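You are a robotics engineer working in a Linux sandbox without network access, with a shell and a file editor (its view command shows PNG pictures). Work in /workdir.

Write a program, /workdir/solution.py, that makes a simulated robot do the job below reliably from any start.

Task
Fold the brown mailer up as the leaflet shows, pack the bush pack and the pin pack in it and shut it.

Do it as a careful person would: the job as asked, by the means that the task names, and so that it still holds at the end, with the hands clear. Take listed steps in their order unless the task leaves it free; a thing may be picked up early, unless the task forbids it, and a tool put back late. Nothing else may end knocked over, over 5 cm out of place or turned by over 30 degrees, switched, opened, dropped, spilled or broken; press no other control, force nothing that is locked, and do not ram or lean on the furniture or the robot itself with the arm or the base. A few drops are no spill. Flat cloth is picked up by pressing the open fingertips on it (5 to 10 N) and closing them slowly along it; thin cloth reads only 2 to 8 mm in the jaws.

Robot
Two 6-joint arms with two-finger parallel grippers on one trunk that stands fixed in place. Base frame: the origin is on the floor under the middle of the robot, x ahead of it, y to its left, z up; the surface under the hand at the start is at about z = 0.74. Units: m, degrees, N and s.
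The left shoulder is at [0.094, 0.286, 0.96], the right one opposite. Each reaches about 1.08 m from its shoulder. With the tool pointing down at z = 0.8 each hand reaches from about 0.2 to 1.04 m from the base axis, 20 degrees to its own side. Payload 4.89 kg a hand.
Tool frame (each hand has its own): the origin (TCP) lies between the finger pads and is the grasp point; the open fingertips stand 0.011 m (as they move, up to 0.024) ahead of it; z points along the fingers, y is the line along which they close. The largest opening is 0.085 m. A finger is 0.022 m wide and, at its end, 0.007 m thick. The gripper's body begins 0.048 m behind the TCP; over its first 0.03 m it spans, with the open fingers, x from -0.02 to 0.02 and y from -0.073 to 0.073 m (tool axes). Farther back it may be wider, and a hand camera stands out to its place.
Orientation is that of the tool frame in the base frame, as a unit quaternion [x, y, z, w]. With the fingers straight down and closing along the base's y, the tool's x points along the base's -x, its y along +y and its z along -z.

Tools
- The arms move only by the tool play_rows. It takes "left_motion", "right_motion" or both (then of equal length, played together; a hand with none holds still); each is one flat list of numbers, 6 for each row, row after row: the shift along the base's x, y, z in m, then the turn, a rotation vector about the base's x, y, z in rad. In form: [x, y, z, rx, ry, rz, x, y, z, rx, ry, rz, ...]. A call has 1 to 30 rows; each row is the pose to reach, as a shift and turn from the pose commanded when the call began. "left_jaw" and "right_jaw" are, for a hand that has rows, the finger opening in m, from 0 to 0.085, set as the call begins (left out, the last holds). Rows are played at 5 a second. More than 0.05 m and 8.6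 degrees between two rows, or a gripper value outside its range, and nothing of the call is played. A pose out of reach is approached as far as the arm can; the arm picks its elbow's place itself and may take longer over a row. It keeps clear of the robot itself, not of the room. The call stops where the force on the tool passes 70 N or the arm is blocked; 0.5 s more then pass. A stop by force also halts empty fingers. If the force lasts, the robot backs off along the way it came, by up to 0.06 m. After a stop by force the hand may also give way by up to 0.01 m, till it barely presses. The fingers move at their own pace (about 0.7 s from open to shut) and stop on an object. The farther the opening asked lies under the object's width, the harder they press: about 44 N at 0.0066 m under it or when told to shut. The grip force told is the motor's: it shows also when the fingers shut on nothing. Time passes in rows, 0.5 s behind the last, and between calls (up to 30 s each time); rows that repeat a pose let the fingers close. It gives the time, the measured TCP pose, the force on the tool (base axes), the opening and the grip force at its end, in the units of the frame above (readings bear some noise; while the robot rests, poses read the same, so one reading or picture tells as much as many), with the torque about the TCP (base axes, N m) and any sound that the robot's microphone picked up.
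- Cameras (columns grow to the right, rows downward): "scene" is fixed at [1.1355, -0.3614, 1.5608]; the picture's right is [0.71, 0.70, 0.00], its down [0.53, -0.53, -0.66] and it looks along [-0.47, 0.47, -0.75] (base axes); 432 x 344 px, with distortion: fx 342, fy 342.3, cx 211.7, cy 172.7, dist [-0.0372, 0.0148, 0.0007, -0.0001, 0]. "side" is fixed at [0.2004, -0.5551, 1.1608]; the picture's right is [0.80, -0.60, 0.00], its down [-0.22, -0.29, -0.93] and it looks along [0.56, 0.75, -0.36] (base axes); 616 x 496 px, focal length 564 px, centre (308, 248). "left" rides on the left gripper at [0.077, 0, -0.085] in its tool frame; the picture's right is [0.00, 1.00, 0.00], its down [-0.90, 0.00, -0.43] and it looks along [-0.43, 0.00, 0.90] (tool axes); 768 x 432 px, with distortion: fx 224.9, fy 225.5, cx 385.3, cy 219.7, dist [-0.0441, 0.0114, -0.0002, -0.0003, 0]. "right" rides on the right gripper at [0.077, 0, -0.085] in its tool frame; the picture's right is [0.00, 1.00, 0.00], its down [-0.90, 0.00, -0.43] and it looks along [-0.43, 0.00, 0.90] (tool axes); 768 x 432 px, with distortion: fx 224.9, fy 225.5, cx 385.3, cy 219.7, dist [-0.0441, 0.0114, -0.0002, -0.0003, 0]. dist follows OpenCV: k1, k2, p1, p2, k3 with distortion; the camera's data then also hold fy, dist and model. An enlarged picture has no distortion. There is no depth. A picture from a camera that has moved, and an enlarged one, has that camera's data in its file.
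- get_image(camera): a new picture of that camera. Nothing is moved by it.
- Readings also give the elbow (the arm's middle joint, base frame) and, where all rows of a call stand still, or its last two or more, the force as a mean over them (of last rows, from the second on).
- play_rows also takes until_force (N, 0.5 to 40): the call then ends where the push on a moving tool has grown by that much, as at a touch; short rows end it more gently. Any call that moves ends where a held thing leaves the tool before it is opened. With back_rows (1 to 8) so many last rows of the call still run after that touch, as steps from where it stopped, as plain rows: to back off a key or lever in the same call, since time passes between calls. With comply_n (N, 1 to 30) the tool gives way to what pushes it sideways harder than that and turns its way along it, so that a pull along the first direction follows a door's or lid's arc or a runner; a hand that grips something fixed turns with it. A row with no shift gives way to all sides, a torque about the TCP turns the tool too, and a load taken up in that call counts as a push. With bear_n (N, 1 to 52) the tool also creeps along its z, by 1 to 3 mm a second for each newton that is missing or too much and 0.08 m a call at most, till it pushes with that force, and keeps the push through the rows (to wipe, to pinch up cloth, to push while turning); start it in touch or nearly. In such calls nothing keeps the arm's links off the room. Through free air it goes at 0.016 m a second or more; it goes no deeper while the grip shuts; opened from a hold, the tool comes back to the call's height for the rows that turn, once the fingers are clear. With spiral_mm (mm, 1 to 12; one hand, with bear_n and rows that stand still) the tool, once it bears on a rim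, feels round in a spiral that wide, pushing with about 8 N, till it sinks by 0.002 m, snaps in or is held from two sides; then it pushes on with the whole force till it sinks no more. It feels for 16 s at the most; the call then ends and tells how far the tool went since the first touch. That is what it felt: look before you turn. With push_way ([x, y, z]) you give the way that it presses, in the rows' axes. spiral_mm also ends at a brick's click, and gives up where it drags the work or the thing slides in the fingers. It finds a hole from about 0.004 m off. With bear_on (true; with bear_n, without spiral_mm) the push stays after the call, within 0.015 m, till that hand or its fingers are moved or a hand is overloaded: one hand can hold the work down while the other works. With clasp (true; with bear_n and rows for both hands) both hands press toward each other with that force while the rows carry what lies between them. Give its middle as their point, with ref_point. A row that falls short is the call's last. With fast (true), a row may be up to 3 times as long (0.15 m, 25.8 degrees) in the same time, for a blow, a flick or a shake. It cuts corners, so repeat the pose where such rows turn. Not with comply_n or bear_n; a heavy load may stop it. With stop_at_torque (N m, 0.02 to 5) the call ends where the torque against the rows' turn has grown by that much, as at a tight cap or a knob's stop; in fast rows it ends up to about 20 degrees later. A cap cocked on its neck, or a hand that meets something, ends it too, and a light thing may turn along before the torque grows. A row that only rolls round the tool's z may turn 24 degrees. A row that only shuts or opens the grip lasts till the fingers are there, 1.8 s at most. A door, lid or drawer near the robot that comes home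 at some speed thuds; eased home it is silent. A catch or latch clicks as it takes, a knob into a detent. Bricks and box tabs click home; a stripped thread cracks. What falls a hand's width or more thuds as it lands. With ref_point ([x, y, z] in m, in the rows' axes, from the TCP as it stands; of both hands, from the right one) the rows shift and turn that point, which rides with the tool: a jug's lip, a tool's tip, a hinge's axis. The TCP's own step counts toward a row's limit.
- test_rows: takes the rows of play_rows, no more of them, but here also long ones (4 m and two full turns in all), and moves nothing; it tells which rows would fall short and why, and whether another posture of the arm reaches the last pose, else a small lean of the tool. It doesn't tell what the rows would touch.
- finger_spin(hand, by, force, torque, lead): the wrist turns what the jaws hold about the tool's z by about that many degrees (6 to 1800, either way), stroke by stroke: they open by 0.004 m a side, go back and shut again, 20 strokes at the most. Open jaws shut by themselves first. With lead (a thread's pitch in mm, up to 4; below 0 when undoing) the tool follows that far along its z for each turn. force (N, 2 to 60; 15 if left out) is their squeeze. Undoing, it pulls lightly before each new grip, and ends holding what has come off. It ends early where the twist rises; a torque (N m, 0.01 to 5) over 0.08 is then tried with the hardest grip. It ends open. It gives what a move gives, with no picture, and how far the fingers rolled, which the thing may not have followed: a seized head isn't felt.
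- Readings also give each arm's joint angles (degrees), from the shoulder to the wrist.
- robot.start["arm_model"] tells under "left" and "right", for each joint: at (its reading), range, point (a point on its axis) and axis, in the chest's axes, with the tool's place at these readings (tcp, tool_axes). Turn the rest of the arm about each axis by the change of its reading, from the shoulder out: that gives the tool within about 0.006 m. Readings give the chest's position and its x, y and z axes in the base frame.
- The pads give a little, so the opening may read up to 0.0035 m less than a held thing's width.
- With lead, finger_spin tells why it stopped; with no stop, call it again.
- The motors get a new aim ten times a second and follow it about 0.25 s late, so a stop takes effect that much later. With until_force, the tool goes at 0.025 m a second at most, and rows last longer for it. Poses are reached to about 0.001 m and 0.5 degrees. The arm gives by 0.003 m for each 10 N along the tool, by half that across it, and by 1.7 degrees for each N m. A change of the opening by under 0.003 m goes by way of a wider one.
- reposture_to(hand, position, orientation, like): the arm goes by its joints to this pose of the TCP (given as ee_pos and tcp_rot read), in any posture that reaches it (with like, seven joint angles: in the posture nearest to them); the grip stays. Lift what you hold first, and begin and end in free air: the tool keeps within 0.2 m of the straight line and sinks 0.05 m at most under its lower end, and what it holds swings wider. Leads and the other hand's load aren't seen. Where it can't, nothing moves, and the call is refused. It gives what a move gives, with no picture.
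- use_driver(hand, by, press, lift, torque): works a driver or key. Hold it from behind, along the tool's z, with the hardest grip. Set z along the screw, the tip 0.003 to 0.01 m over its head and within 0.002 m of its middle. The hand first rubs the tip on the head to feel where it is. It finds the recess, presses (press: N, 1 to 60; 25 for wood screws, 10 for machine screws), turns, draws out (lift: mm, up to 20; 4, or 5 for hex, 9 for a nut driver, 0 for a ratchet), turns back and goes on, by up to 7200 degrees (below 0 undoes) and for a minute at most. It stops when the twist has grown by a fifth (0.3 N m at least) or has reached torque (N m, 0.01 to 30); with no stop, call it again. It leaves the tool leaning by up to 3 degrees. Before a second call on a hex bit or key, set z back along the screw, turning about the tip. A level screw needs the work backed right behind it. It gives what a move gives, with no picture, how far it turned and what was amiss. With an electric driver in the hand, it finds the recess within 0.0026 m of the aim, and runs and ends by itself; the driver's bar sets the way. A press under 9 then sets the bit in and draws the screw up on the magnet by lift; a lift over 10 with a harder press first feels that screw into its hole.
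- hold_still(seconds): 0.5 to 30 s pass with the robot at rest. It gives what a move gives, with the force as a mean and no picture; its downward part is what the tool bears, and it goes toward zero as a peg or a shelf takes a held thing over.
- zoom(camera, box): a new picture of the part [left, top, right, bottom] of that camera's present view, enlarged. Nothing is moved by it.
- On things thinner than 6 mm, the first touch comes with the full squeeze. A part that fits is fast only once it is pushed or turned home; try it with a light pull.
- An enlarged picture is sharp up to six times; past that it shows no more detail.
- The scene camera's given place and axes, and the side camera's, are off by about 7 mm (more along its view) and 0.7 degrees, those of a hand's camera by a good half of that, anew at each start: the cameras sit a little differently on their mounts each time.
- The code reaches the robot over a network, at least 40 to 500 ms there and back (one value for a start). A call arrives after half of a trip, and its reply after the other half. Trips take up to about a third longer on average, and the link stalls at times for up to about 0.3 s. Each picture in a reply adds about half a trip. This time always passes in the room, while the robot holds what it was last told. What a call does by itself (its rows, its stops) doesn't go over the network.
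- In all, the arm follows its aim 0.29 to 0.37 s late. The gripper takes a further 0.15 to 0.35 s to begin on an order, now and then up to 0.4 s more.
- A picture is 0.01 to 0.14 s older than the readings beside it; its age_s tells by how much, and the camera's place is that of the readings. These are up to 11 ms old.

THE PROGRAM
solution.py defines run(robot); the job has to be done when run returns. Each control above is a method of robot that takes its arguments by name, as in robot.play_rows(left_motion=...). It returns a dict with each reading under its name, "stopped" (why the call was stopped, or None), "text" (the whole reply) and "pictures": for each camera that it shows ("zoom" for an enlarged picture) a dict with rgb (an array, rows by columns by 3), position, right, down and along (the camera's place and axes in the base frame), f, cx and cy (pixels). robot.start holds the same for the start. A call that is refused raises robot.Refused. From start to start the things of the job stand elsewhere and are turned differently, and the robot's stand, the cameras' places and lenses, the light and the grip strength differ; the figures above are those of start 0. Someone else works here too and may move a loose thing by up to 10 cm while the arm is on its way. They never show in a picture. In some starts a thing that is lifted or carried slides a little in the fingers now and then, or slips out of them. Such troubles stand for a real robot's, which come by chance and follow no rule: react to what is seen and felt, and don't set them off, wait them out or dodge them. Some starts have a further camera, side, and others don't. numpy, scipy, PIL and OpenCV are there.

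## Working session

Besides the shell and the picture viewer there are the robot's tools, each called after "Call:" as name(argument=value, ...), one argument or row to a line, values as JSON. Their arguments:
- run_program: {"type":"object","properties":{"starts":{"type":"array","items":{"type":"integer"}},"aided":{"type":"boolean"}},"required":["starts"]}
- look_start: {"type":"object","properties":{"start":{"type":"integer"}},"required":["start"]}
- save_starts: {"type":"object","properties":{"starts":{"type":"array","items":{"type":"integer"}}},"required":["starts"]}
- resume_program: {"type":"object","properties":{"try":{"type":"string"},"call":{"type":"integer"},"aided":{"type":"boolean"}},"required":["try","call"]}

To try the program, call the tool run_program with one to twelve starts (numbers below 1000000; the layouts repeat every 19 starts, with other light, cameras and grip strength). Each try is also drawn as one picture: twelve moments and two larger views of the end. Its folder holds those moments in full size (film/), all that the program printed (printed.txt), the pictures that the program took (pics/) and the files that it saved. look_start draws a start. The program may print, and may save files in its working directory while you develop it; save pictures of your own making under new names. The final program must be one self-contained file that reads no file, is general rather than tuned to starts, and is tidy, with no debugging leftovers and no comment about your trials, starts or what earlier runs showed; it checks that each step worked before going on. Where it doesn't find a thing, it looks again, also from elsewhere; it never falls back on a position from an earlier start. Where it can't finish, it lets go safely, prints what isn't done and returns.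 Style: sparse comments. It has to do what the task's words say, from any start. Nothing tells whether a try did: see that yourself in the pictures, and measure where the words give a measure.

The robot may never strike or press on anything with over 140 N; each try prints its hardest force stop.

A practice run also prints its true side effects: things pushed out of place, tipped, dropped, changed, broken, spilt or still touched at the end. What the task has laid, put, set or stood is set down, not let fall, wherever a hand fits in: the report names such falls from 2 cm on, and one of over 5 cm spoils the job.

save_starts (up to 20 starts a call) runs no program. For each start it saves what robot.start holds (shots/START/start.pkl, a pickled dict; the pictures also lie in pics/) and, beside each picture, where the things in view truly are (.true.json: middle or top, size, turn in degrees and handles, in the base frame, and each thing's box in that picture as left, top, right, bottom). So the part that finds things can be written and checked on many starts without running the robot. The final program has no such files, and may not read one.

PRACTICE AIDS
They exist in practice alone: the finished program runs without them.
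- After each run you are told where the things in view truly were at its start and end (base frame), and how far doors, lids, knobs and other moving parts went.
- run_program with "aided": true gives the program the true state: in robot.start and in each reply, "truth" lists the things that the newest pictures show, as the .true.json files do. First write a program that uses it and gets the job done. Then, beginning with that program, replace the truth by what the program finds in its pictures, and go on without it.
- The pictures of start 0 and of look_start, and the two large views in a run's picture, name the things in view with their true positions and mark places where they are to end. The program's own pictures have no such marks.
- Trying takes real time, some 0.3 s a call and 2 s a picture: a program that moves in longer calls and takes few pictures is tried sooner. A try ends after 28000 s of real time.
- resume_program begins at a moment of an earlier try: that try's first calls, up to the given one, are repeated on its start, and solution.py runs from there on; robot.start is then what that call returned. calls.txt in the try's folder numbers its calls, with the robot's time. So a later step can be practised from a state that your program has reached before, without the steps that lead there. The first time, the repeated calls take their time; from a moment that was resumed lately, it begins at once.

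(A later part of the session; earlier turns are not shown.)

```bash
cd /workdir; cat dev/lib1.py; cat dev/e10.py
```

```text
X, Y, Z = np.eye(3)
def cs(a): return np.cos(np.radians(a)), np.sin(np.radians(a))
def depth(gap): return 24 - 57.2 + np.sqrt(57.5 ** 2 - (gap / 2 - 5.7) ** 2)
def tool(M, tip, up, cam, gap=0, touch=None, y=0):
    R = frame(-np.asarray(up, float), x=cam); off = np.array([0, y, depth(gap)])
    if touch is not None:
        n = R.T @ touch; off[:2] -= np.array([10, 6.5]) * np.tanh(6 * n[:2])
    return M @ pose((np.asarray(tip, float) - R @ off) / 1000, R)
def lift(T, dz): return pose([0, 0, dz / 1000]) @ T
def span(a, b, step=8): return np.linspace(a, b, int(np.ceil(abs(b - a) / step)) + 1)
DOWN = np.diag([-1., 1, -1])
HOME = {'left': pose([0.55, 0.36, 1.03], DOWN), 'right': pose([0.55, -0.36, 1.03], DOWN)}
OTHER = {'left': 'right', 'right': 'left'}
SIDE = {'left': 1, 'right': -1}
MIDDLE = (0, 48)
SPOTS = [(0, 235), (0, 165), (30, 235), (30, -80), (-30, -80)] + [(k * x, y) for k in (1, -1) for x, y in ((181, 0), (117, 0), (106, 76), (106, -76), (98, 163))]
def point(M, p): return M[:3, :3] @ np.r_[p, 0][:3] / 1000 + M[:3, 3]
def shift(M, T, v): return pose(M[:3, :3] @ v / 1000) @ T
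class Job(Bot):
    def mv(s, h, path, jaw=None, **kw):
        return s.go(**{h: path, h[0] + 'j': None if jaw is None else jaw / 1000}, **kw)
    def wait(s, t): s.last = s.r.hold_still(seconds=t)
    def home(s): s.go(left=HOME['left'], right=HOME['right'])
    def press(s, h, T, gap, sink=7, high=60):
        s.mv(h, [lift(T, high), lift(T, 8)], gap); s.mv(h, lift(T, -sink), v=0.004, hold=1)
    def slide(s, M, goal, spots):
        mid = blend(M, goal, 0.5)[:3, :3].T
        G = {h: tool(np.eye(4), [*p, 3], mid @ [-0.1, 0.3 * SIDE[h], 1], mid @ -X, touch=Z) for h, p in spots.items()}
        at = lambda T, dz: {h: lift(T @ g, dz) for h, g in G.items()}
        s.go(**{h: [at(M, 50)[h], at(M, 8)[h]] for h in G}, lj=0, rj=0)
        s.go(**at(M, -4.5), v=0.004, hold=1)
        s.go(**{h: [at(blend(M, goal, t), -4.5)[h] for t in np.linspace(0.1, 1, 10)] for h in G}, v=0.012, w=5, hold=1); s.show('slid', None)
        s.go(**at(goal, 50), v=0.02)
    def can_slide(s, M, goal, spots):
        for t in (0, 0.25, 0.5, 0.75, 1):
            T = blend(M, goal, t); P = {h: point(T, p) for h, p in spots.items()}
            if any(p[0] < s.edge + 0.025 or np.hypot(p[0] - 0.06, p[1] - 0.42 * SIDE[h]) > 0.9 for h, p in P.items()): return False
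            if len(P) == 2 and P['left'][1] - P['right'][1] < 0.17: return False
        return point(goal, MIDDLE)[0] > s.edge + 0.03
    def steer(s, goal):
        hub = np.array([s.edge + 0.105, point(goal, MIDDLE)[1], 0.74])
        about_hub = lambda R: pose(hub - R @ [*np.array(MIDDLE) / 1000, 0], R)
        pairs = [dict(left=p, right=q) for p in SPOTS for q in SPOTS if np.hypot(p[0] - q[0], p[1] - q[1]) > 230]
        pairs.sort(key=lambda d: -np.linalg.norm(np.subtract(d['left'], d['right'])))
        for _ in range(12):
            M = s.mailer(); d, a = apart(M, goal); s.show('steer', None, [])
            if d < 0.006 and a < 3: return M
            rv = Rot.from_matrix(goal[:3, :3] @ M[:3, :3].T).as_rotvec()[2]
            moves = [(goal, pairs)] + [(about_hub(rot(Z, np.sign(rv) * k) @ M[:3, :3]), pairs) for k in np.arange(min(a, 70), 10, -5)]
            if np.linalg.norm(point(M, MIDDLE) - hub) > 0.06 and a > 15: moves = []
            moves.append((about_hub(M[:3, :3]), [{h: p} for p in [(0, 0), (0, 80), (0, -80), (117, 0), (-117, 0), (0, 160)] for h in HANDS]))
            s.slide(M, *next((T, p) for T, ps in moves for p in ps if s.can_slide(M, T, p)))
    def carry(s, h, M, goal, grip):
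        T = M @ grip
        s.mv(h, [lift(T, 70)], 85); s.mv(h, T, v=0.02); s.mv(h, [T] * 5, 0); s.show('gripped', M, [h])
        s.mv(h, [lift(blend(M, goal, t) @ grip, 1) for t in np.linspace(0.1, 1, 10)], v=0.02, w=6, hold=1)
        s.mv(h, [s.cmd[h]] * 3, 60); s.mv(h, lift(s.cmd[h], 60)); s.show('carried', None, [])
    def overbend(s, M, arc, start, away):
        s.mv('left', [arc(a) for a in span(start, 143, 5)], v=0.01, hold=1); s.show('over', M)
        s.mv('left', [arc(149), lift(arc(156), -12)], v=0.003); s.wait(8); s.show('pressed', M)
        s.mv('left', [arc(143)], v=0.004)
        s.mv('left', [arc(a) for a in np.r_[span(143, 100), span(96, 80, 2), 70, 65]]); H = s.cmd['right']
        s.go(left=[arc(65, back=40), lift(arc(65, back=70), 60), HOME['left']], right=[lift(H, 30), shift(M, H, away), HOME['right']]); s.show('wall', M, [])
    def back_wall(s, M):
        def at(a, r, x, tilt, along, back=0):
            c, n = cs(a); u = np.array([0, c, n]); out = np.array([0, n, -c])
            up = unit(-X * cs(tilt)[0] + out * cs(tilt)[1] + along * u)
            return tool(M, np.array([x, 51.5, 1.5]) + r * u + 1.5 * out + back * up, up, out, touch=out)
        wing = lambda a, back=0: at(a, 112, np.interp(a, [0, 50], [-98, -76]), np.interp(a, [0, 90], [-24, 32]), np.interp(a, [0, 50], [-0.15, 0.5]), back)
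        arc = lambda a, back=0: at(a, 49, np.interp(a, [70, 125], [-60, -22]), np.interp(a, [36, 143], [10, 60]), np.interp(a, [36, 143], [0.9, 0.4]), back)
        H = tool(M, [20, -20, 3], Z, -Y, 75); T = lift(wing(0), -24); out = shift(M, T, [-45, 0, 0])
        s.mv('left', [lift(out, 90), out, T], 0)
        s.press('right', H, 75); s.show('under', M)
        s.mv('left', [wing(a) for a in span(0, 88, 5)], v=0.015, hold=1); s.show('up', M)
        s.mv('left', [wing(a) for a in span(88, 30)] + [wing(30, 30), arc(30, 40), arc(30)])
        s.mv('right', [lift(H, 20), lift(H, 50)], v=0.02); s.press('right', tool(M, [15, -98, 3], [0, -0.8, 1], -Y, 75, touch=Z), 75, high=50); s.show('hold2', M)
        s.overbend(M, arc, 30, [0, -40, 100])
    def front_wall(s, M):
        def arc(a, back=0):
            c, n = cs(a); u = np.array([0, -c, n]); out = np.array([0, -n, -c])
            c, n = cs(np.interp(a, [0, 70, 146], [35, 42, 75])); up = unit([np.interp(a, [0, 90], [0, -0.45]), -c, n])
            return tool(M, np.array([np.interp(a, [70, 130], [62, 45]), -51.5, 1.5]) + 49 * u + 1.5 * out + back * up, up, [0, -n, -c], touch=out)
        s.press('right', tool(M, [152, 24, 3], [0, -0.1, 1], -Y, 80), 80, sink=10, high=130)
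        T = lift(arc(0), -18); out = shift(M, T, [0, -30, 0])
        s.mv('left', [lift(out, 90), out, T], 0); s.show('under', M)
        s.overbend(M, arc, 0, [30, -20, 130])
    def pinch(s, h, M, sx):
        T = tool(M, [sx * 48, -51.5, 36], [sx * 0.35, 0, 1], sx * X, 3)
        s.mv(h, [lift(T, 110), lift(T, 45)], 40); s.mv(h, T, v=0.015); s.mv(h, [T] * 4, 0)
        return T
    def unpinch(s, h):
        T = s.cmd[h]; s.mv(h, [T] * 3, 40); s.mv(h, [lift(T, 60), lift(T, 130), HOME[h]])
    def swing(s, h, M, sx, sy, hx, z, r, top, wait=5):
        def arc(a, r=r):
            c, n = cs(a); u = np.array([sx * c, -sy * n, 0]); out = np.array([sx * n, sy * c, 0])
            up = [sx, -0.25 * np.clip((a - 30) / 60, 0, 1) * (sy > 0), 0.75]
            return tool(M, np.array([sx * hx, sy * 51.5, z]) + r * u + 1.5 * out, up, -Y, touch=out)
        off = lambda T: shift(M, T, [sx * 50, 0, 20])
        s.mv(h, [off(arc(-45)), arc(-45)], 0)
        s.mv(h, [arc(a) for a in span(-45, top, 8)], hold=1)
        s.wait(wait); s.show('swung', M, [h])
        s.mv(h, [arc(a) for a in np.r_[span(top, 100, 10), span(96, 76, 4)]] + [off(arc(76))]); s.show('let', M, [])
    def ears(s, h, M, sx):
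        s.mv(h, tool(M, [sx * 190, 20, 110], [sx, 0, 0.7], -Y), 0)
        for sy in (1, -1): s.swing(h, M, sx, sy, 85, 20, 36, 156)
    def nudge(s, h, M, sx):
        at = lambda x, y: tool(M, [sx * x, y, 118], [sx, 0, 0.7], -Y, touch=Y)
        s.mv(h, [at(170, 20), at(170, 100), at(110, 100)], 0); s.mv(h, at(110, 36), v=0.008, hold=1); s.show('nudge', M, [])
        s.mv(h, at(110, 62), v=0.003); s.mv(h, [at(110, 75), at(170, 75)]); s.show('nudged', M, [])
    def raise_side(s, h, M, sx):
        def at(a, b):
            c, n = cs(a); p = np.array([sx * (88 + 58 * c), 0, 1.5 + 58 * n])
            c, n = cs(a + b / 2); p += 7 * np.array([sx * c, 0, n])
            c, n = cs(a + b); out = np.array([sx * n, 0, -c]); p += 40 * np.array([sx * c, 0, n]) + 1.5 * out
            k = a + b; p[1] = np.interp(k, [0, 40, 120], [-36, -36, -10])
            az = np.interp(k, [0, 90, 180], [65, 35, 15]); e = np.interp(k, [0, 90, 180], [22, 30, 55])
            up = np.array([sx * cs(az)[0] * cs(e)[0], -cs(az)[1] * cs(e)[0], cs(e)[1]])
            return tool(M, p, up, -Y - Z * np.interp(k, [0, 90], [1, 0]), touch=out)
        back = M @ pose([0, -0.035, 0]) @ np.linalg.inv(M); T = lift(at(0, 0), -22)
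        s.mv(h, [back @ lift(T, 70), back @ T, T], 0); s.show('under', M, [h])
        s.mv(h, [at(a, 0) for a in span(0, 88, 4)], hold=1); s.show('upright', M, [h])
        s.mv(h, [at(90, b) for b in span(0, 100, 6)], hold=1); s.show('over', M, [h])
        s.mv(h, [at(90, 60), at(90, 20), at(70, 20), at(50, 20), at(35, 20)]); s.show('rest', M, [])
    def roll(s, h, M, sx, gap=38):
        def at(a, e, r=48, gap=gap):
            c, n = cs(a); p = np.array([sx * (88 + r * c + 1.5 * n), -8, 1.5 + r * n - 1.5 * c])
            up = [sx * cs(e)[0], -0.12, cs(e)[1]]; R = frame(-np.array(up), x=-Y)
            return tool(M, p, up, -Y, gap, y=gap / 2 * np.sign(R[:, 1] @ (sx * X - Z)))
        T = at(35, 28); off = M @ pose([sx * 0.04, 0, 0.015]) @ np.linalg.inv(M)
        s.mv(h, [off @ T, T], gap); s.show('fork', M, [h])
        s.mv(h, [at(a, 28 + (a - 35) * 0.3) for a in span(35, 90, 5)], hold=1); s.show('upright', M, [h])
        s.mv(h, [at(90, e) for e in span(45, 88, 5)], hold=1); s.show('turned', M, [h])
        s.mv(h, at(90, 88, 22), v=0.004, hold=1); s.show('down', M, [h])
        s.mv(h, [at(90, 88, 18, 20)] * 4, 20); s.show('g20', M, [h])
        s.mv(h, [at(90, 88, 16, 10)] * 4, 0); s.show('squeezed', M, [h])
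        s.mv(h, [s.cmd[h]] * 3, 30); s.mv(h, lift(s.cmd[h], 80), v=0.02); s.show('rolled', M, [])
def place(edge, y, yaw, over): return pose([edge + over / 1000, y, 0.74], rot(Z, yaw))
def run(robot):
    b = Job(robot); b.edge = edge = 0.65
    b.back_wall(b.mailer())
    b.carry('right', b.mailer(), place(edge, 0, -90, 75), tool(np.eye(4), [0, 55, 185], Z, -X, 3))
    b.mv('right', HOME['right']); b.front_wall(b.mailer())
    M = b.mailer(); G = np.linalg.inv(M) @ b.pinch('left', M, -1); b.show('pinched', M, [])
    M = place(edge, 0, -90, 19); b.mv('left', M @ G, v=0.015, hold=1); b.show('moved', M, [])
    b.ears('right', M, 1); b.mv('right', HOME['right']); b.unpinch('left')
    M = b.mailer(); b.pinch('right', M, 1)
    b.ears('left', M, -1); b.nudge('left', M, -1)
    b.raise_side('left', M, -1)
    b.roll('left', M, -1)
    if hasattr(robot, 'get_image'): b.snap('scene', M[:3,3]+[0,0,0.05], 0.25)
```

```bash
cd /workdir; cat dev/mock.py; cat dev/mk_mock.py; cat dev/t4.py; cat dev/e11.py; ls start0/pics pics
```

```text
import mujoco, numpy as np, pickle, cv2, sys
from scipy.spatial.transform import Rotation as Rot
from scipy.spatial import ConvexHull
from PIL import Image
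HANDS = ('left', 'right')
AM = pickle.load(open('/workdir/shots/0/start.pkl', 'rb'))['arm_model']
def fk(h, q, full=False):
    a = AM[h]; T = np.eye(4); pts = []; axs = []
    for i in (0, 1, 3, 4, 5, 6):
        p = np.array(a['point'][i]) + [0, 0, 0.96]; w = np.array(a['axis'][i]); w = w / np.linalg.norm(w)
        pts.append(T[:3, :3] @ p + T[:3, 3]); axs.append(T[:3, :3] @ w)
        R = Rot.from_rotvec(w * np.radians(q[i] - a['at'][i])).as_matrix()
        S = np.eye(4); S[:3, :3] = R; S[:3, 3] = p - R @ p; T = T @ S
    E = np.eye(4); E[:3, :3] = np.array(a['tool_axes']).T; E[:3, 3] = np.array(a['tcp']) + [0, 0, 0.96]
    T = T @ E
    return (T, pts, axs) if full else T
def ik(h, q, G, n=12):
    q = np.array(q, float); rg = np.array(AM[h]['range']); idx = [0, 1, 3, 4, 5, 6]
    for _ in range(n):
        T, pts, axs = fk(h, q, True)
        e = np.r_[G[:3, 3] - T[:3, 3], 0.2 * Rot.from_matrix(G[:3, :3] @ T[:3, :3].T).as_rotvec()]
        if np.linalg.norm(e) < 2e-4: break
        J = np.array([np.r_[np.cross(w, T[:3, 3] - p), 0.2 * w] for p, w in zip(pts, axs)]).T
        q[idx] += np.degrees(np.clip(J.T @ np.linalg.solve(J @ J.T + 2e-5 * np.eye(6), e), -0.3, 0.3))
        q = np.clip(q, rg[:, 0], rg[:, 1])
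    return q, np.linalg.norm(e)
def links(h, q):
    T, p, w = fk(h, q, True); z = T[:3, 2]; t = T[:3, 3]
    w2 = t - 0.242 * z; w1c = p[4]
    side = np.sign((p[3] - w1c) @ w[3]) * w[3]
    e = p[2] + w[2] * ((p[3] - p[2]) @ w[2])
    d = (w2 - w1c) / np.linalg.norm(w2 - w1c)
    return [(p[2], p[1] + w[1] * ((p[2] - p[1]) @ w[1]), 0.055), (e, p[3], 0.045), (p[3], w1c + side * 0.0, 0.045), (w1c - d * 0.02, w2, 0.04), (w2 - z * 0.015, t - z * 0.14, 0.04)]
def segd(a, b, c, d):
    t = np.linspace(0, 1, 12)[:, None]; P = a + t * (b - a); u = d - c
    s = np.clip((P - c) @ u / (u @ u + 1e-12), 0, 1)[:, None]
    return np.linalg.norm(P - c - s * u, axis=1).min()
def mirror(P): return [(-x, y) for x, y in P]
def flipy(P): return [(x, -y) for x, y in P]
EAR = [(86.5,55),(128,55),(132,59),(132,92),(108,106),(86.5,107)]
WING = [(78,111),(87,113),(100,122),(112,135),(125,153),(125,184),(78,200)]
def rect(x0, x1, y0, y1): return [(x0,y0),(x1,y0),(x1,y1),(x0,y1)]
PANELS = {'base': (None, None, None, [rect(-79.3,79.3,-50,50)] + [rect(s*79.3,s*86.5,t*11,t*50) for s in (1,-1) for t in (1,-1)] + [rect(s*84,s*86.5,-11,11) for s in (1,-1)], 0),
  'front wall': ('base', (0,-51.5), (-1,0), [rect(-85,85,-109.4,-53)], 170),
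  'back wall': ('base', (0,51.5), (1,0), [rect(-85,85,53,109.4)], 170),
  'lid': ('back wall', (0,109.4), (1,0), [rect(-76.5,76.5,110.5,208)], 153),
  'tuck flap': ('lid', (0,208), (1,0), [[(-72.5,209),(72.5,209),(72.5,246),(68,255),(58,260),(-58,260),(-68,255),(-72.5,246)]], 145)}
for n, s in (('right', 1), ('left', -1)):
    m = (lambda P: P) if s > 0 else mirror
    PANELS[n + ' front ear'] = ('front wall', (s*85,-81), (0,-s), [m(flipy(EAR))], 52)
    PANELS[n + ' back ear'] = ('back wall', (s*85,81), (0,-s), [m(EAR)], 52)
    PANELS[n + ' lid wing'] = ('lid', (s*76.5,155), (0,-s), [m(WING)], 89)
    PANELS[n + ' outer wall'] = ('base', (s*88,0), (0,-s), [m(rect(88.5,146,-52.7,52.7))], 103)
    PANELS[n + ' wall top'] = (n + ' outer wall', (s*146,0), (0,-s), [m(rect(146,153,-48.5,48.5))], 97)
    PANELS[n + ' inner wall'] = (n + ' wall top', (s*153,0), (0,-s), [m([(153,-48.3),(209,-45.5),(209,45.5),(153,48.3)])], 97)
def depth(g): return 0.024 - 0.0572 + np.sqrt(0.0575**2 - (g / 2 - 0.0057)**2)
class Refused(Exception): pass
class Mock:
    Refused = Refused
    def __init__(s, xy=(0.72, 0.0), yaw=-90, edge=0.66, sett=0.555, packs=((0.8, 0.4, 0), (0.8, -0.4, 0)), angles={}, hands=None, limit=95):
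        s.edge = edge; s.sett = sett; s.meshes = {}
        def mesh(name, V): s.meshes[name] = np.array(V); return '<geom name="%s" type="mesh" mesh="%s" %%s/>' % (name, name)
        def body(n):
            par, pv, ax, polys, _ = PANELS[n]; o = np.array(pv or (0, 0)); po = np.array(PANELS[par][1] or (0, 0)) if par else o
            x = '<body name="%s" pos="%f %f 0">' % (n, *((o - po) / 1000)) if par else '<body name="base" pos="%f %f 0.7415" euler="0 0 %f"><freejoint/>' % (*xy, yaw)
            top = limit if 'top' in n else 178
            if par: x += '<joint name="%s" axis="%f %f 0" armature="2e-5" damping="0.002" range="-120 %f" solreflimit="0.004 1"/>' % (n, *ax, top)
            for i, P in enumerate(polys):
                x += mesh('%s#%d' % (n, i), [((a - o[0]) / 1000, (b - o[1]) / 1000, z) for a, b in P for z in (-0.0015, 0.0015)]) % 'density="200" friction="0.4"'
            return x + ''.join(body(k) for k, v in PANELS.items() if v[0] == n) + '</body>'
        card = body('base'); hx = ''; act = ''; eq = ''
        def box(x0, x1, y0, y1, z0, z1): return [(a / 1000, b / 1000, c / 1000) for a in (x0, x1) for b in (y0, y1) for c in (z0, z1)]
        def prism(yz, hw): return [(x / 1000, y / 1000, z / 1000) for y, z in yz for x in (-hw, hw)]
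        def cyl(r, z0, z1): return [(r / 1000 * np.cos(a), r / 1000 * np.sin(a), z / 1000) for a in np.arange(12) * np.pi / 6 for z in (z0, z1)]
        for k, h in enumerate(HANDS):
            G = 'contype="%d" conaffinity="%d" friction="0.7" mass="0.02"' % (2 << k, 7 - (2 << k))
            hx += '<body name="%s" gravcomp="1">' % h
            for a, ax in zip('xyz', np.eye(3)):
                hx += '<joint name="%s%s" type="slide" axis="%f %f %f" armature="2" damping="150"/>' % (h, a, *ax); act += '<position joint="%s%s" kp="3000"/>' % (h, a)
            for a, ax in zip('abc', np.eye(3)):
                hx += '<joint name="%s%s" axis="%f %f %f" armature="0.02" damping="1.6"/>' % (h, a, *ax); act += '<position joint="%s%s" kp="34"/>' % (h, a)
            hx += '<inertial pos="0 0 0" mass="0.1" diaginertia="0.001 0.001 0.001"/><body name="%s tool" gravcomp="1" quat="0 0 1 0">' % h
            hx += mesh(h + ' palm', prism([(20,-50.5),(-20,-50.5),(42,-85),(-42,-85),(37,-106),(-37,-106)], 12)) % G
            hx += mesh(h + ' body', cyl(38, -104, -205)) % G + mesh(h + ' sidebox', box(-55, -30, -15, 15, -122, -84)) % G + mesh(h + ' camera', box(64, 98, -14, 14, -117, -84)) % G + mesh(h + ' bracket', box(36, 70, -6, 6, -126, -104)) % G
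            for sg, nm in ((1, 'p'), (-1, 'n')):
                hx += '<body name="%s finger%s" gravcomp="1"><joint name="%s%s" type="slide" axis="0 %d 0" armature="0.5" damping="%d" range="-0.001 0.0428"/><joint name="%s%sz" type="slide" axis="0 0 1" armature="0.2"/>' % (h, nm, h, nm, sg, 250, h, nm)
                pad = [(x / 1000, sg * y / 1000, z / 1000) for y in (0, 6.5) for x, z in ((11,-13.5),(-11,-13.5),(11,21),(-11,21),(9,24),(-9,24))]
                hx += mesh(h + ' pad' + nm, pad) % G
                hx += mesh(h + ' back' + nm, prism([(sg * y, z) for y, z in ((6.5,17.5),(11,17.5),(12.7,14.5),(12.7,-20),(6.5,-20))], 7)) % G
                hx += mesh(h + ' heel' + nm, prism([(sg * y, z) for y, z in ((1.5,-17),(12,-14),(28,-21),(31,-27),(27,-33),(2,-26))], 13)) % G + '</body>'
                for part in ('coupler', 'link'):
                    L = 24.7 if part == 'coupler' else 29
                    hx += '<geom name="%s %s%s" type="box" size="%f 0.006 %f" %s/>' % (h, part, nm, 0.017 if part == 'coupler' else 0.019, (L + 5) / 1000, G)
                    s.meshes['%s %s%s' % (h, part, nm)] = np.array(box(-17, 17, -6, 6, -L - 5, L + 5))
                y = np.linspace(0, 0.0425, 20); c = np.polyfit(y, [depth(2 * v) - 0.024 for v in y], 4)[::-1]
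                eq += '<joint joint1="%s%sz" joint2="%s%s" polycoef="%s" solref="0.003 1" solimp="0.99 0.999 0.001"/>' % (h, nm, h, nm, ' '.join(map(str, c)))
            eq += '<joint joint1="%sp" joint2="%sn" solref="0.003 1" solimp="0.99 0.999 0.001"/>' % (h, h)
            act += '<position joint="%sp" kp="26000" forcerange="-88 88"/>' % h
            hx += '</body></body>'
        px = ''
        for nm, (x, y, a), sz in zip(('bush pack', 'pin pack'), packs, ((41, 27, 8), (46, 22, 8))):
            px += '<body name="%s" pos="%f %f 0.748" euler="0 0 %f"><freejoint/>%s</body>' % (nm, x, y, a, mesh(nm, box(-sz[0], sz[0], -sz[1], sz[1], -8, 8)) % 'mass="0.06" friction="0.4"')
        assets = ''.join('<mesh name="%s" vertex="%s"/>' % (n, ' '.join('%.6f' % v for v in V.ravel())) for n, V in s.meshes.items() if 'coupler' not in n and 'link' not in n)
        xml = '''<mujoco><option timestep="0.001" integrator="implicitfast" cone="elliptic" impratio="10"><flag midphase="disable" multiccd="enable"/></option>
<default><geom solref="0.003 1" solimp="0.95 0.99 0.001"/></default><asset>%s</asset><worldbody>
<geom name="table" type="box" size="0.375 0.6 0.015" pos="%f 0 0.725" friction="0.4"/>%s%s%s</worldbody><equality>%s</equality><actuator>%s</actuator></mujoco>''' % (assets, edge + 0.375, card, hx, px, eq, act)
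        s.m = m = mujoco.MjModel.from_xml_string(xml); s.d = d = mujoco.MjData(m)
        s.names = [n for n in PANELS if n != 'base']
        s.qa = np.array([m.joint(n).qposadr[0] for n in s.names]); s.jid = np.array([m.joint(n).id for n in s.names])
        s.len = np.array([PANELS[n][4] for n in s.names]) / 170.
        s.mx = np.full(len(s.names), 8.3); s.held = np.zeros(len(s.names))
        for n, (now, mx) in angles.items():
            i = s.names.index(n); d.qpos[s.qa[i]] = np.radians(now); s.mx[i] = mx; s.held[i] = 1
        s.cmd = {}; s.aim = {}; s.q = {}; s.jaw = {}; s.jawnow = {}; s.eul = {}
        for k, h in enumerate(HANDS):
            T = np.eye(4); T[:3, :3] = np.diag([-1., 1, -1]); T[:3, 3] = [0.6, 0.3 - 0.6 * k, 1.02]
            s.q[h], _ = ik(h, AM[h]['at'], T, 50)
            s.cmd[h] = T; s.aim[h] = np.r_[T[:3, 3], 0, 0, 0]; s.eul[h] = np.zeros(3); s.jaw[h] = s.jawnow[h] = 0.085
            a = m.joint(h + 'x').qposadr[0]; d.qpos[a:a + 6] = s.aim[h]
            for nm in 'pn': d.qpos[m.joint(h + nm).qposadr[0]] = 0.0425; d.qpos[m.joint(h + nm + 'z').qposadr[0]] = -0.013
        s.frames = []; s.touch = {}; s.warn = set(); s.F = {h: np.zeros(3) for h in HANDS}; s.ncall = 0; s.film = None; s.lastfilm = 0
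        for _ in range(20): s.tick()
        s.start = s.reply(None); s.start['arm_model'] = AM
    def tick(s, goal={}):
        m, d = s.m, s.d
        q = np.degrees(d.qpos[s.qa]); grow = q > s.mx + 0.01
        s.held = np.where(grow, s.held * np.exp(-(q - s.mx).clip(0) / 8), np.where(q > s.mx * 0.8, s.held + (1 - s.held) * 0.02 / 5, s.held)); s.mx = np.maximum(s.mx, q)
        rest = np.maximum(0, (s.sett + 0.065 * s.held * (s.mx > 10)) * s.mx - 4.6); r0 = np.maximum(0, s.sett * s.mx - 4.6)
        m.jnt_stiffness[s.jid] = s.len * np.interp(s.mx, [8, 60], [0.16, 0.19]) / np.radians(s.mx - r0); m.qpos_spring[s.qa] = np.radians(rest)
        for k, h in enumerate(HANDS):
            T = goal.get(h, s.cmd[h]); e = Rot.from_matrix(T[:3, :3] @ np.diag([-1., 1, -1])).as_euler('XYZ')
            e = e + 2 * np.pi * np.round((s.eul[h] - e) / 2 / np.pi); s.eul[h] = e
            s.aim[h] += (np.r_[T[:3, 3], e] - s.aim[h]) * 0.2
            s.jawnow[h] += np.clip(s.jaw[h] - s.jawnow[h], -0.0024, 0.0024)
            d.ctrl[7 * k:7 * k + 6] = s.aim[h]; d.ctrl[7 * k + 6] = s.jawnow[h] / 2
            y = d.qpos[m.joint(h + 'p').qposadr[0]]; dz = depth(2 * y) - 0.024
            A = np.array([0.0245 + y, -0.0265 + dz]); th = np.interp(y, [0, 0.0175, 0.0425], [0.66, 0.33, -0.1])
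            B = A + 0.0494 * np.array([np.sin(th), -np.cos(th)]); C = np.array([0.007 + y, -0.0205 + dz]); D = np.array([0.013, -0.078])
            for sg, nm in ((1, 'p'), (-1, 'n')):
                for part, (u, v) in (('coupler', (A, B)), ('link', (C, D))):
                    g = m.geom('%s %s%s' % (h, part, nm)); c = (u + v) / 2; an = -np.arctan2(sg * (u - v)[0], (u - v)[1])
                    g.pos = [0, sg * c[0], c[1]]; g.quat = [np.cos(an / 2), np.sin(an / 2), 0, 0]; m.geom_sameframe[g.id] = 0
        mujoco.mj_step(m, d, 20)
        F = {h: np.zeros(3) for h in HANDS}; f = np.zeros(6)
        for i in range(d.ncon):
            c = d.contact[i]; n = [m.geom(g).name for g in (c.geom1, c.geom2)]
            hand = [x.split()[0] if m.geom_contype[g] > 1 else None for x, g in zip(n, (c.geom1, c.geom2))]
            if hand[0] or hand[1]:
                mujoco.mj_contactForce(m, d, i, f); w = c.frame.reshape(3, 3).T @ f[:3]
                if hand[0]: F[hand[0]] -= w
                if hand[1]: F[hand[1]] += w
                if hand[1] and not hand[0]: n = n[::-1]
                key = n[0][0].upper() + '.' + n[0].split()[1].rstrip('pn') + '>' + ''.join(x[0] for x in n[1].split('#')[0].split())
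                if f[0] > 0.05: s.touch[key] = max(s.touch.get(key, 0), f[0])
        for h in HANDS: s.F[h] += (F[h] - s.F[h]) * 0.4
        if s.film and d.time - s.lastfilm > s.film: s.lastfilm = d.time; s.shot()
    def tool(s, h):
        b = s.d.body(h + ' tool'); T = np.eye(4); T[:3, :3] = b.xmat.reshape(3, 3); T[:3, 3] = b.xpos; return T
    def reply(s, stopped):
        r = dict(stopped=stopped, time_s=s.d.time, pictures={})
        for h in HANDS:
            T = s.tool(h); r[h + '_ee_pos'] = T[:3, 3].tolist(); r[h + '_tcp_rot'] = Rot.from_matrix(T[:3, :3]).as_quat().tolist()
            r[h + '_wrist_force'] = s.F[h].tolist(); r[h + '_finger_gap'] = max(0, 2 * s.d.joint(h + 'p').qpos[0]); r[h + '_joint angles'] = list(s.q[h]); r[h + '_gripper_force'] = 0
        r['truth'] = [dict(name='brown mailer ' + n, now=float(np.degrees(s.d.qpos[a]))) for n, a in zip(s.names, s.qa)]
        for n, k in (('brown mailer', 'base'), ('bush pack', 'bush pack'), ('pin pack', 'pin pack')):
            b = s.d.body(k); R = b.xmat.reshape(3, 3)
            r['truth'].append(dict(name=n, centre=np.round(b.xpos, 3).tolist(), yaw=round(float(np.degrees(np.arctan2(R[1, 0], R[0, 0]))), 0), tilt=int(round(np.degrees(np.arccos(min(1, R[2, 2])))))))
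        r['text'] = stopped or 'time_s'
        return r
    def notes(s):
        out = ' '.join('%s:%.0f' % kv for kv in s.touch.items()) + ' ' + ' '.join(sorted(s.warn)); s.touch = {}; s.warn = set(); return out.strip()
    def check(s, goal):
        for h, T in goal.items():
            s.q[h], e = ik(h, s.q[h], T); rg = np.array(AM[h]['range'])
            if e > 0.002: s.warn.add('!REACH-' + h)
            for i in (1, 3, 4, 5, 6):
                if min(s.q[h][i] - rg[i, 0], rg[i, 1] - s.q[h][i]) < (15 if i == 3 else 5): s.warn.add('!lim%d-%s' % (i, h))
            if abs(np.sin(np.radians(s.q[h][5]))) < 0.25: s.warn.add('!sing-' + h)
        L = [links(h, s.q[h]) for h in HANDS]
        gap = min(segd(a, b, c, d) - r - t for a, b, r in L[0] for c, d, t in L[1])
        if gap < 0.02: s.warn.add('!arms<%d' % (10 * int(gap * 100 + 1)))
        for h, l in zip(HANDS, L):
            for a, b, r in l[1:4]:
                if min(p[2] - r if p[0] + r > s.edge else 9 for p in (a, b)) < 0.76: s.warn.add('!low-' + h)
    def play_rows(s, left_motion=None, right_motion=None, left_jaw=None, right_jaw=None, until_force=None, **kw):
        s.ncall += 1
        rows = {h: np.reshape(v, (-1, 6)) for h, v in zip(HANDS, (left_motion, right_motion)) if v is not None}
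        for h, j in zip(HANDS, (left_jaw, right_jaw)):
            if j is not None: assert h in rows and 0 <= j <= 0.085; s.jaw[h] = j
        C = {h: s.cmd[h].copy() for h in rows}; F0 = {h: s.F[h].copy() for h in rows}; stop = None
        def at(h, v):
            T = C[h].copy(); T[:3, 3] += v[:3]; T[:3, :3] = Rot.from_rotvec(v[3:]).as_matrix() @ T[:3, :3]; return T
        n = len(next(iter(rows.values()))); assert n <= 30
        for i in range(n):
            A = {h: s.cmd[h].copy() for h in rows}; B = {h: at(h, rows[h][i]) for h in rows}
            rv = {h: Rot.from_matrix(B[h][:3, :3] @ A[h][:3, :3].T).as_rotvec() for h in rows}
            dist = max(np.linalg.norm(B[h][:3, 3] - A[h][:3, 3]) for h in rows); ang = max(np.degrees(np.linalg.norm(v)) for v in rv.values())
            assert dist <= 0.05 and ang <= 8.6, (dist, ang)
            s.check(B); k = max(10, int(dist / 0.025 / 0.02)) if until_force else 10
            for j in range(k):
                t = (j + 1) / k
                for h in rows:
                    T = A[h].copy(); T[:3, 3] += t * (B[h][:3, 3] - A[h][:3, 3]); T[:3, :3] = Rot.from_rotvec(t * rv[h]).as_matrix() @ T[:3, :3]; s.cmd[h] = T
                s.tick()
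                for h in rows:
                    if np.linalg.norm(s.F[h]) > 70: stop = 'FORCE STOP ' + h
                    elif until_force and np.linalg.norm(s.F[h] - F0[h]) > until_force: stop = 'changed by as much'
                if stop: break
            if stop:
                for h in rows: s.cmd[h][:3, 3] = s.tool(h)[:3, 3]
                break
        for _ in range(35): s.tick()
        return s.reply(stop)
    def hold_still(s, seconds):
        for _ in range(int(seconds / 0.02)): s.tick()
        return s.reply(None)
    def zoom(s, **k): return s.reply(None)
    def shot(s, tag='', views=((-50, 30), (0, 5), (90, 5)), size=300, span=0.36):
        m, d = s.m, s.d; bb = d.body('base'); Rb = bb.xmat.reshape(3, 3); yaw = np.arctan2(Rb[1, 0], Rb[0, 0]); c0 = np.array([*bb.xpos[:2], 0.74 + span * 0.28])
        ims = []
        for az, el in views:
            az = np.radians(az - 90) + yaw; el = np.radians(el)
            v = np.array([np.cos(az) * np.cos(el), np.sin(az) * np.cos(el), np.sin(el)]); r = np.cross([0, 0, 1], v); r /= np.linalg.norm(r); u = np.cross(v, r)
            im = np.full((size, size, 3), 235, np.uint8); Z = np.full((size, size), -9.); yy, xx = np.mgrid[:size, :size]
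            def draw(V, col):
                P = np.stack([(V - c0) @ r / span * size + size / 2, size / 2 - (V - c0) @ u / span * size, (V - c0) @ v], 1)
                H = ConvexHull(V)
                for tri, eq in zip(H.simplices, H.equations):
                    nv = eq[:3] @ v
                    if nv < 0.01: continue
                    mask = np.zeros((size, size), np.uint8); cv2.fillConvexPoly(mask, np.round(P[tri, :2] * 16).astype(np.int32), 1, shift=4)
                    k = mask > 0; z = P[tri[0], 2] - ((xx[k] - P[tri[0], 0]) * (eq[:3] @ r) - (yy[k] - P[tri[0], 1]) * (eq[:3] @ u)) * span / size / nv
                    z = np.clip(z, P[tri, 2].min(), P[tri, 2].max()); f = z > Z[k]; k[k] = f; Z[k] = z[f]
                    im[k] = np.array(col) * (0.65 + 0.35 * (eq[:3] @ (0.5 * v + 0.75 * u + 0.42 * r)))
            draw(np.array([(x, y, z) for x in (s.edge, s.edge + 0.75) for y in (-0.6, 0.6) for z in (0.71, 0.74)]), (120, 150, 200))
            for n, V in s.meshes.items():
                g = m.geom(n)
                if g.type[0] == 7: b = d.body(int(g.bodyid[0])); W = V @ b.xmat.reshape(3, 3).T + b.xpos
                else: W = V @ d.geom(n).xmat.reshape(3, 3).T + d.geom(n).xpos
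                col = (255, 220, 40) if 'pack' in n else ((250, 170, 90) if 'ear' in n or 'wing' in n else (235, 215, 150) if 'inner' in n or 'tuck' in n else (215, 175, 125)) if '#' in n else (110, 170, 110) if n[0] == 'l' else (190, 110, 120)
                draw(W, col)
            for h in HANDS:
                for a, b, rr in links(h, s.q[h])[1:4]:
                    S = np.array([(1,0,0),(-1,0,0),(0,1,0),(0,-1,0),(0,0,1),(0,0,-1)] + [(x*.577,y*.577,z*.577) for x in (1,-1) for y in (1,-1) for z in (1,-1)]) * rr
                    draw(np.r_[a + S, b + S], (170, 200, 170) if h == 'left' else (210, 170, 175))
            im[(np.abs(cv2.Laplacian(Z, cv2.CV_64F)) > 0.006)] //= 2
            ims.append(im)
        im = np.hstack(ims); cv2.putText(im, '%s %.0fs' % (tag, d.time), (3, 14), 0, 0.5, (0, 0, 0)); s.frames.append(im)
    def save(s, path='/workdir/pics/m.png', cols=2, pick=None):
        f = s.frames if pick is None else [s.frames[i] for i in pick]
        f = f + [f[0] * 0] * (-len(f) % cols)
        Image.fromarray(np.vstack([np.hstack(f[i:i + cols]) for i in range(0, len(f), cols)])).save(path)
import sys,time; sys.path.insert(0,'/workdir/dev')
from mock import *
exec(open('/workdir/dev/lib0.py').read()); exec(open('/workdir/dev/lib1.py').read())
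_o=Bot.show
SHOT=set()
def show(s,tag='',*a):
    _o(s,tag,*a); n=s.r.notes()
    if n: print('     ',n)
    if tag in SHOT: s.r.shot(tag)
Bot.show=show
class Kin:
    Refused=Refused
    def __init__(s,edge):
        s.edge=edge; s.cmd={h:HOME[h].copy() for h in HANDS}; s.q={h:ik(h,AM[h]['at'],HOME[h],50)[0] for h in HANDS}; s.warn=set(); s.start=s.reply(); s.log=[]; s.tag=''; s.t=0
    def reply(s):
        r=dict(stopped=None,text='',time_s=0)
        for h in HANDS: r[h+'_ee_pos']=s.cmd[h][:3,3]; r[h+'_tcp_rot']=Rot.from_matrix(s.cmd[h][:3,:3]).as_quat(); r[h+'_finger_gap']=0; r[h+'_wrist_force']=[0,0,0]
        return r
    def hold_still(s,**k): return s.reply()
    def play_rows(s,left_motion=None,right_motion=None,**k):
        rows={h:np.reshape(v,(-1,6)) for h,v in zip(HANDS,(left_motion,right_motion)) if v is not None}; C={h:s.cmd[h].copy() for h in rows}
        for i in range(len(next(iter(rows.values())))):
            for h in rows: s.cmd[h]=pose(C[h][:3,3]+rows[h][i,:3],Rot.from_rotvec(rows[h][i,3:]).as_matrix()@C[h][:3,:3])
            Mock.check(s,{h:s.cmd[h] for h in rows})
        return s.reply()
def kinshow(s,tag='',*a):
    if s.r.warn: s.r.log.append(tag+':'+','.join(sorted(s.r.warn))); s.r.warn=set()
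exec(open('/workdir/dev/mk_mock.py').read())
r=Mock(xy=(0.699,-0.068),yaw=-1,edge=0.65,packs=((0.9,0.5,0),(0.9,-0.5,0)))
exec(open('/workdir/dev/e10.py').read()); run(r)
def run(robot):
    b = Job(robot); M = b.mailer()
    ang = lambda k='front wall': b.truth().get(k, {}).get('now')
    b.press('right', tool(M, [146, 12, 3], [0, -0.27, 1], -Y, 85, touch=Z), 85, sink=10, high=130)
    def arc(a, sg):
        c, n = cs(a); u = np.array([0, -c, n]); out = sg * np.array([0, -n, -c])
        e = np.interp(a, [0, 70, 146], [35, 42, 75]) if sg > 0 else np.interp(a, [0, 70, 90], [60, 88, 100])
        c, n = cs(e); up = unit([-0.4, -c, n])
        return tool(M, np.array([40, -51.5, 1.5]) + 49 * u + 1.5 * out, up, [0, -n, -c], touch=out)
    def push(to, hold=0):
        a0 = ang() or 85; sg = 1 if to > a0 else -1; s0 = a0 - sg * 14
        b.mv('left', [lift(b.cmd['left'], max(0, 860 - 1000 * b.cmd['left'][2, 3])), lift(arc(s0, sg), 60), arc(s0, sg)], 0)
        b.mv('left', [arc(a, sg) for a in span(s0, to, 4)], hold=1)
        if hold: b.wait(hold)
        r = ang(); F = b.force('left')
        e = a0 - sg * 20 if abs(to - a0) < 30 else (a0 + to) / 2 - sg * 32
        b.mv('left', [arc(a, sg) for a in span(to, e, 4)], hold=1); r1 = ang(); b.wait(6)
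        print('to', r, 'hold', hold, 'F%.1f' % np.linalg.norm(F), '->', r1, ang(), 'bw', ang('back wall'), 't%.0f' % b.last['time_s'])
    print(ang(), ang('back wall'))
    push(80); push(70); push(93); push(93, 10); push(110); push(110, 10); push(50); push(93); push(125); push(10); push(92); push(92, 10)
pics:
all_scene.png
leaf.png
m.png
m0.55.png
m0.70.png
o.png
s.png

start0/pics:
000_left.json
000_left.png
000_right.json
000_right.png
000_scene.json
000_scene.png
000_side.json
000_side.png
```

```bash
cd /workdir; cat runs/017_start8/printed.txt | cut -c1-260; cat dev/vis.py
```

```text
87.8 86.4
to 77.2 hold 0 F0.4 -> 77.2 77.2 bw 86.4 t175
to 67.8 hold 0 F0.4 -> 70.5 70.5 bw 86.4 t188
to 91.7 hold 0 F0.8 -> 87.8 87.8 bw 86.4 t205
to 91.2 hold 10 F1.3 -> 87.8 87.8 bw 86.4 t228
to 107.4 hold 0 F0.7 -> 87.8 87.8 bw 86.4 t243
to 107.9 hold 10 F0.5 -> 87.8 87.8 bw 86.4 t269
to 49.7 hold 0 F1.1 -> 70.5 70.6 bw 86.3 t286
to 92.1 hold 0 F0.4 -> 87.9 87.8 bw 86.3 t302
to 123.2 hold 0 F2.2 -> 87.9 87.9 bw 86.3 t318
to 10.8 hold 0 F1.8 -> 38.3 38.5 bw 86.3 t338
to 89.5 hold 0 F3.1 -> 55.0 54.9 bw 85.8 t357
to 87.4 hold 10 F1.5 -> 55.0 54.9 bw 85.8 t383
import numpy as np, json, cv2, glob, sys
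from PIL import Image
def load(f):
    c = json.load(open(f[:-4] + '.json')); c = {k: (np.array(v) if isinstance(v, list) else v) for k, v in c.items()}
    c['rgb'] = np.array(Image.open(f).convert('RGB')); return c
def project(c, P):
    d = P - c['position']; z = d @ c['along']; x = d @ c['right'] / z; y = d @ c['down'] / z
    if 'dist' in c:
        k1, k2, p1, p2, k3 = c['dist']; r = x * x + y * y; g = 1 + k1 * r + k2 * r * r + k3 * r ** 3
        x, y = x * g + 2 * p1 * x * y + p2 * (r + 2 * x * x), y * g + p1 * (r + 2 * y * y) + 2 * p2 * x * y
    return np.stack([c['cx'] + c['f'] * x, c['cy'] + c.get('fy', c['f']) * y], -1), z
def ortho(c, M, xr, yr, res, z=0.003):
    X, Y = np.meshgrid(np.arange(xr[0], xr[1], res), np.arange(yr[1], yr[0], -res))
    P = np.stack([X, Y, np.full_like(X, z)], -1) @ M[:3, :3].T + M[:3, 3]
    uv, d = project(c, P); uv = uv.astype(np.float32) - 0.5
    H, W = c['rgb'].shape[:2]
    ok = (d > 0) & (uv[..., 0] > 0) & (uv[..., 0] < W - 1) & (uv[..., 1] > 0) & (uv[..., 1] < H - 1)
    return cv2.remap(c['rgb'], uv[..., 0], uv[..., 1], cv2.INTER_LINEAR), ok
def sheet(fs, out, cols=3, size=None, label=True):
    ims = [Image.open(f).convert('RGB') for f in fs]
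    w, h = size or (max(i.width for i in ims), max(i.height for i in ims))
    W = Image.new('RGB', (w * cols, h * ((len(ims) + cols - 1) // cols)))
    for i, (im, f) in enumerate(zip(ims, fs)):
        im.thumbnail((w, h)); a = np.array(im)
        if label: cv2.putText(a, f.split('/')[-1][:-4], (4, 14), cv2.FONT_HERSHEY_SIMPLEX, 0.5, (255, 255, 0), 1)
        W.paste(Image.fromarray(a), (w * (i % cols), h * (i // cols)))
    W.save(out)
if __name__ == '__main__':
    cols = int(sys.argv[1]); w = int(sys.argv[2]); fs = sys.argv[3:]
    im = Image.open(fs[0]); sheet(fs, '/workdir/pics/s.png', cols, (w, int(w * im.height / im.width)))
```

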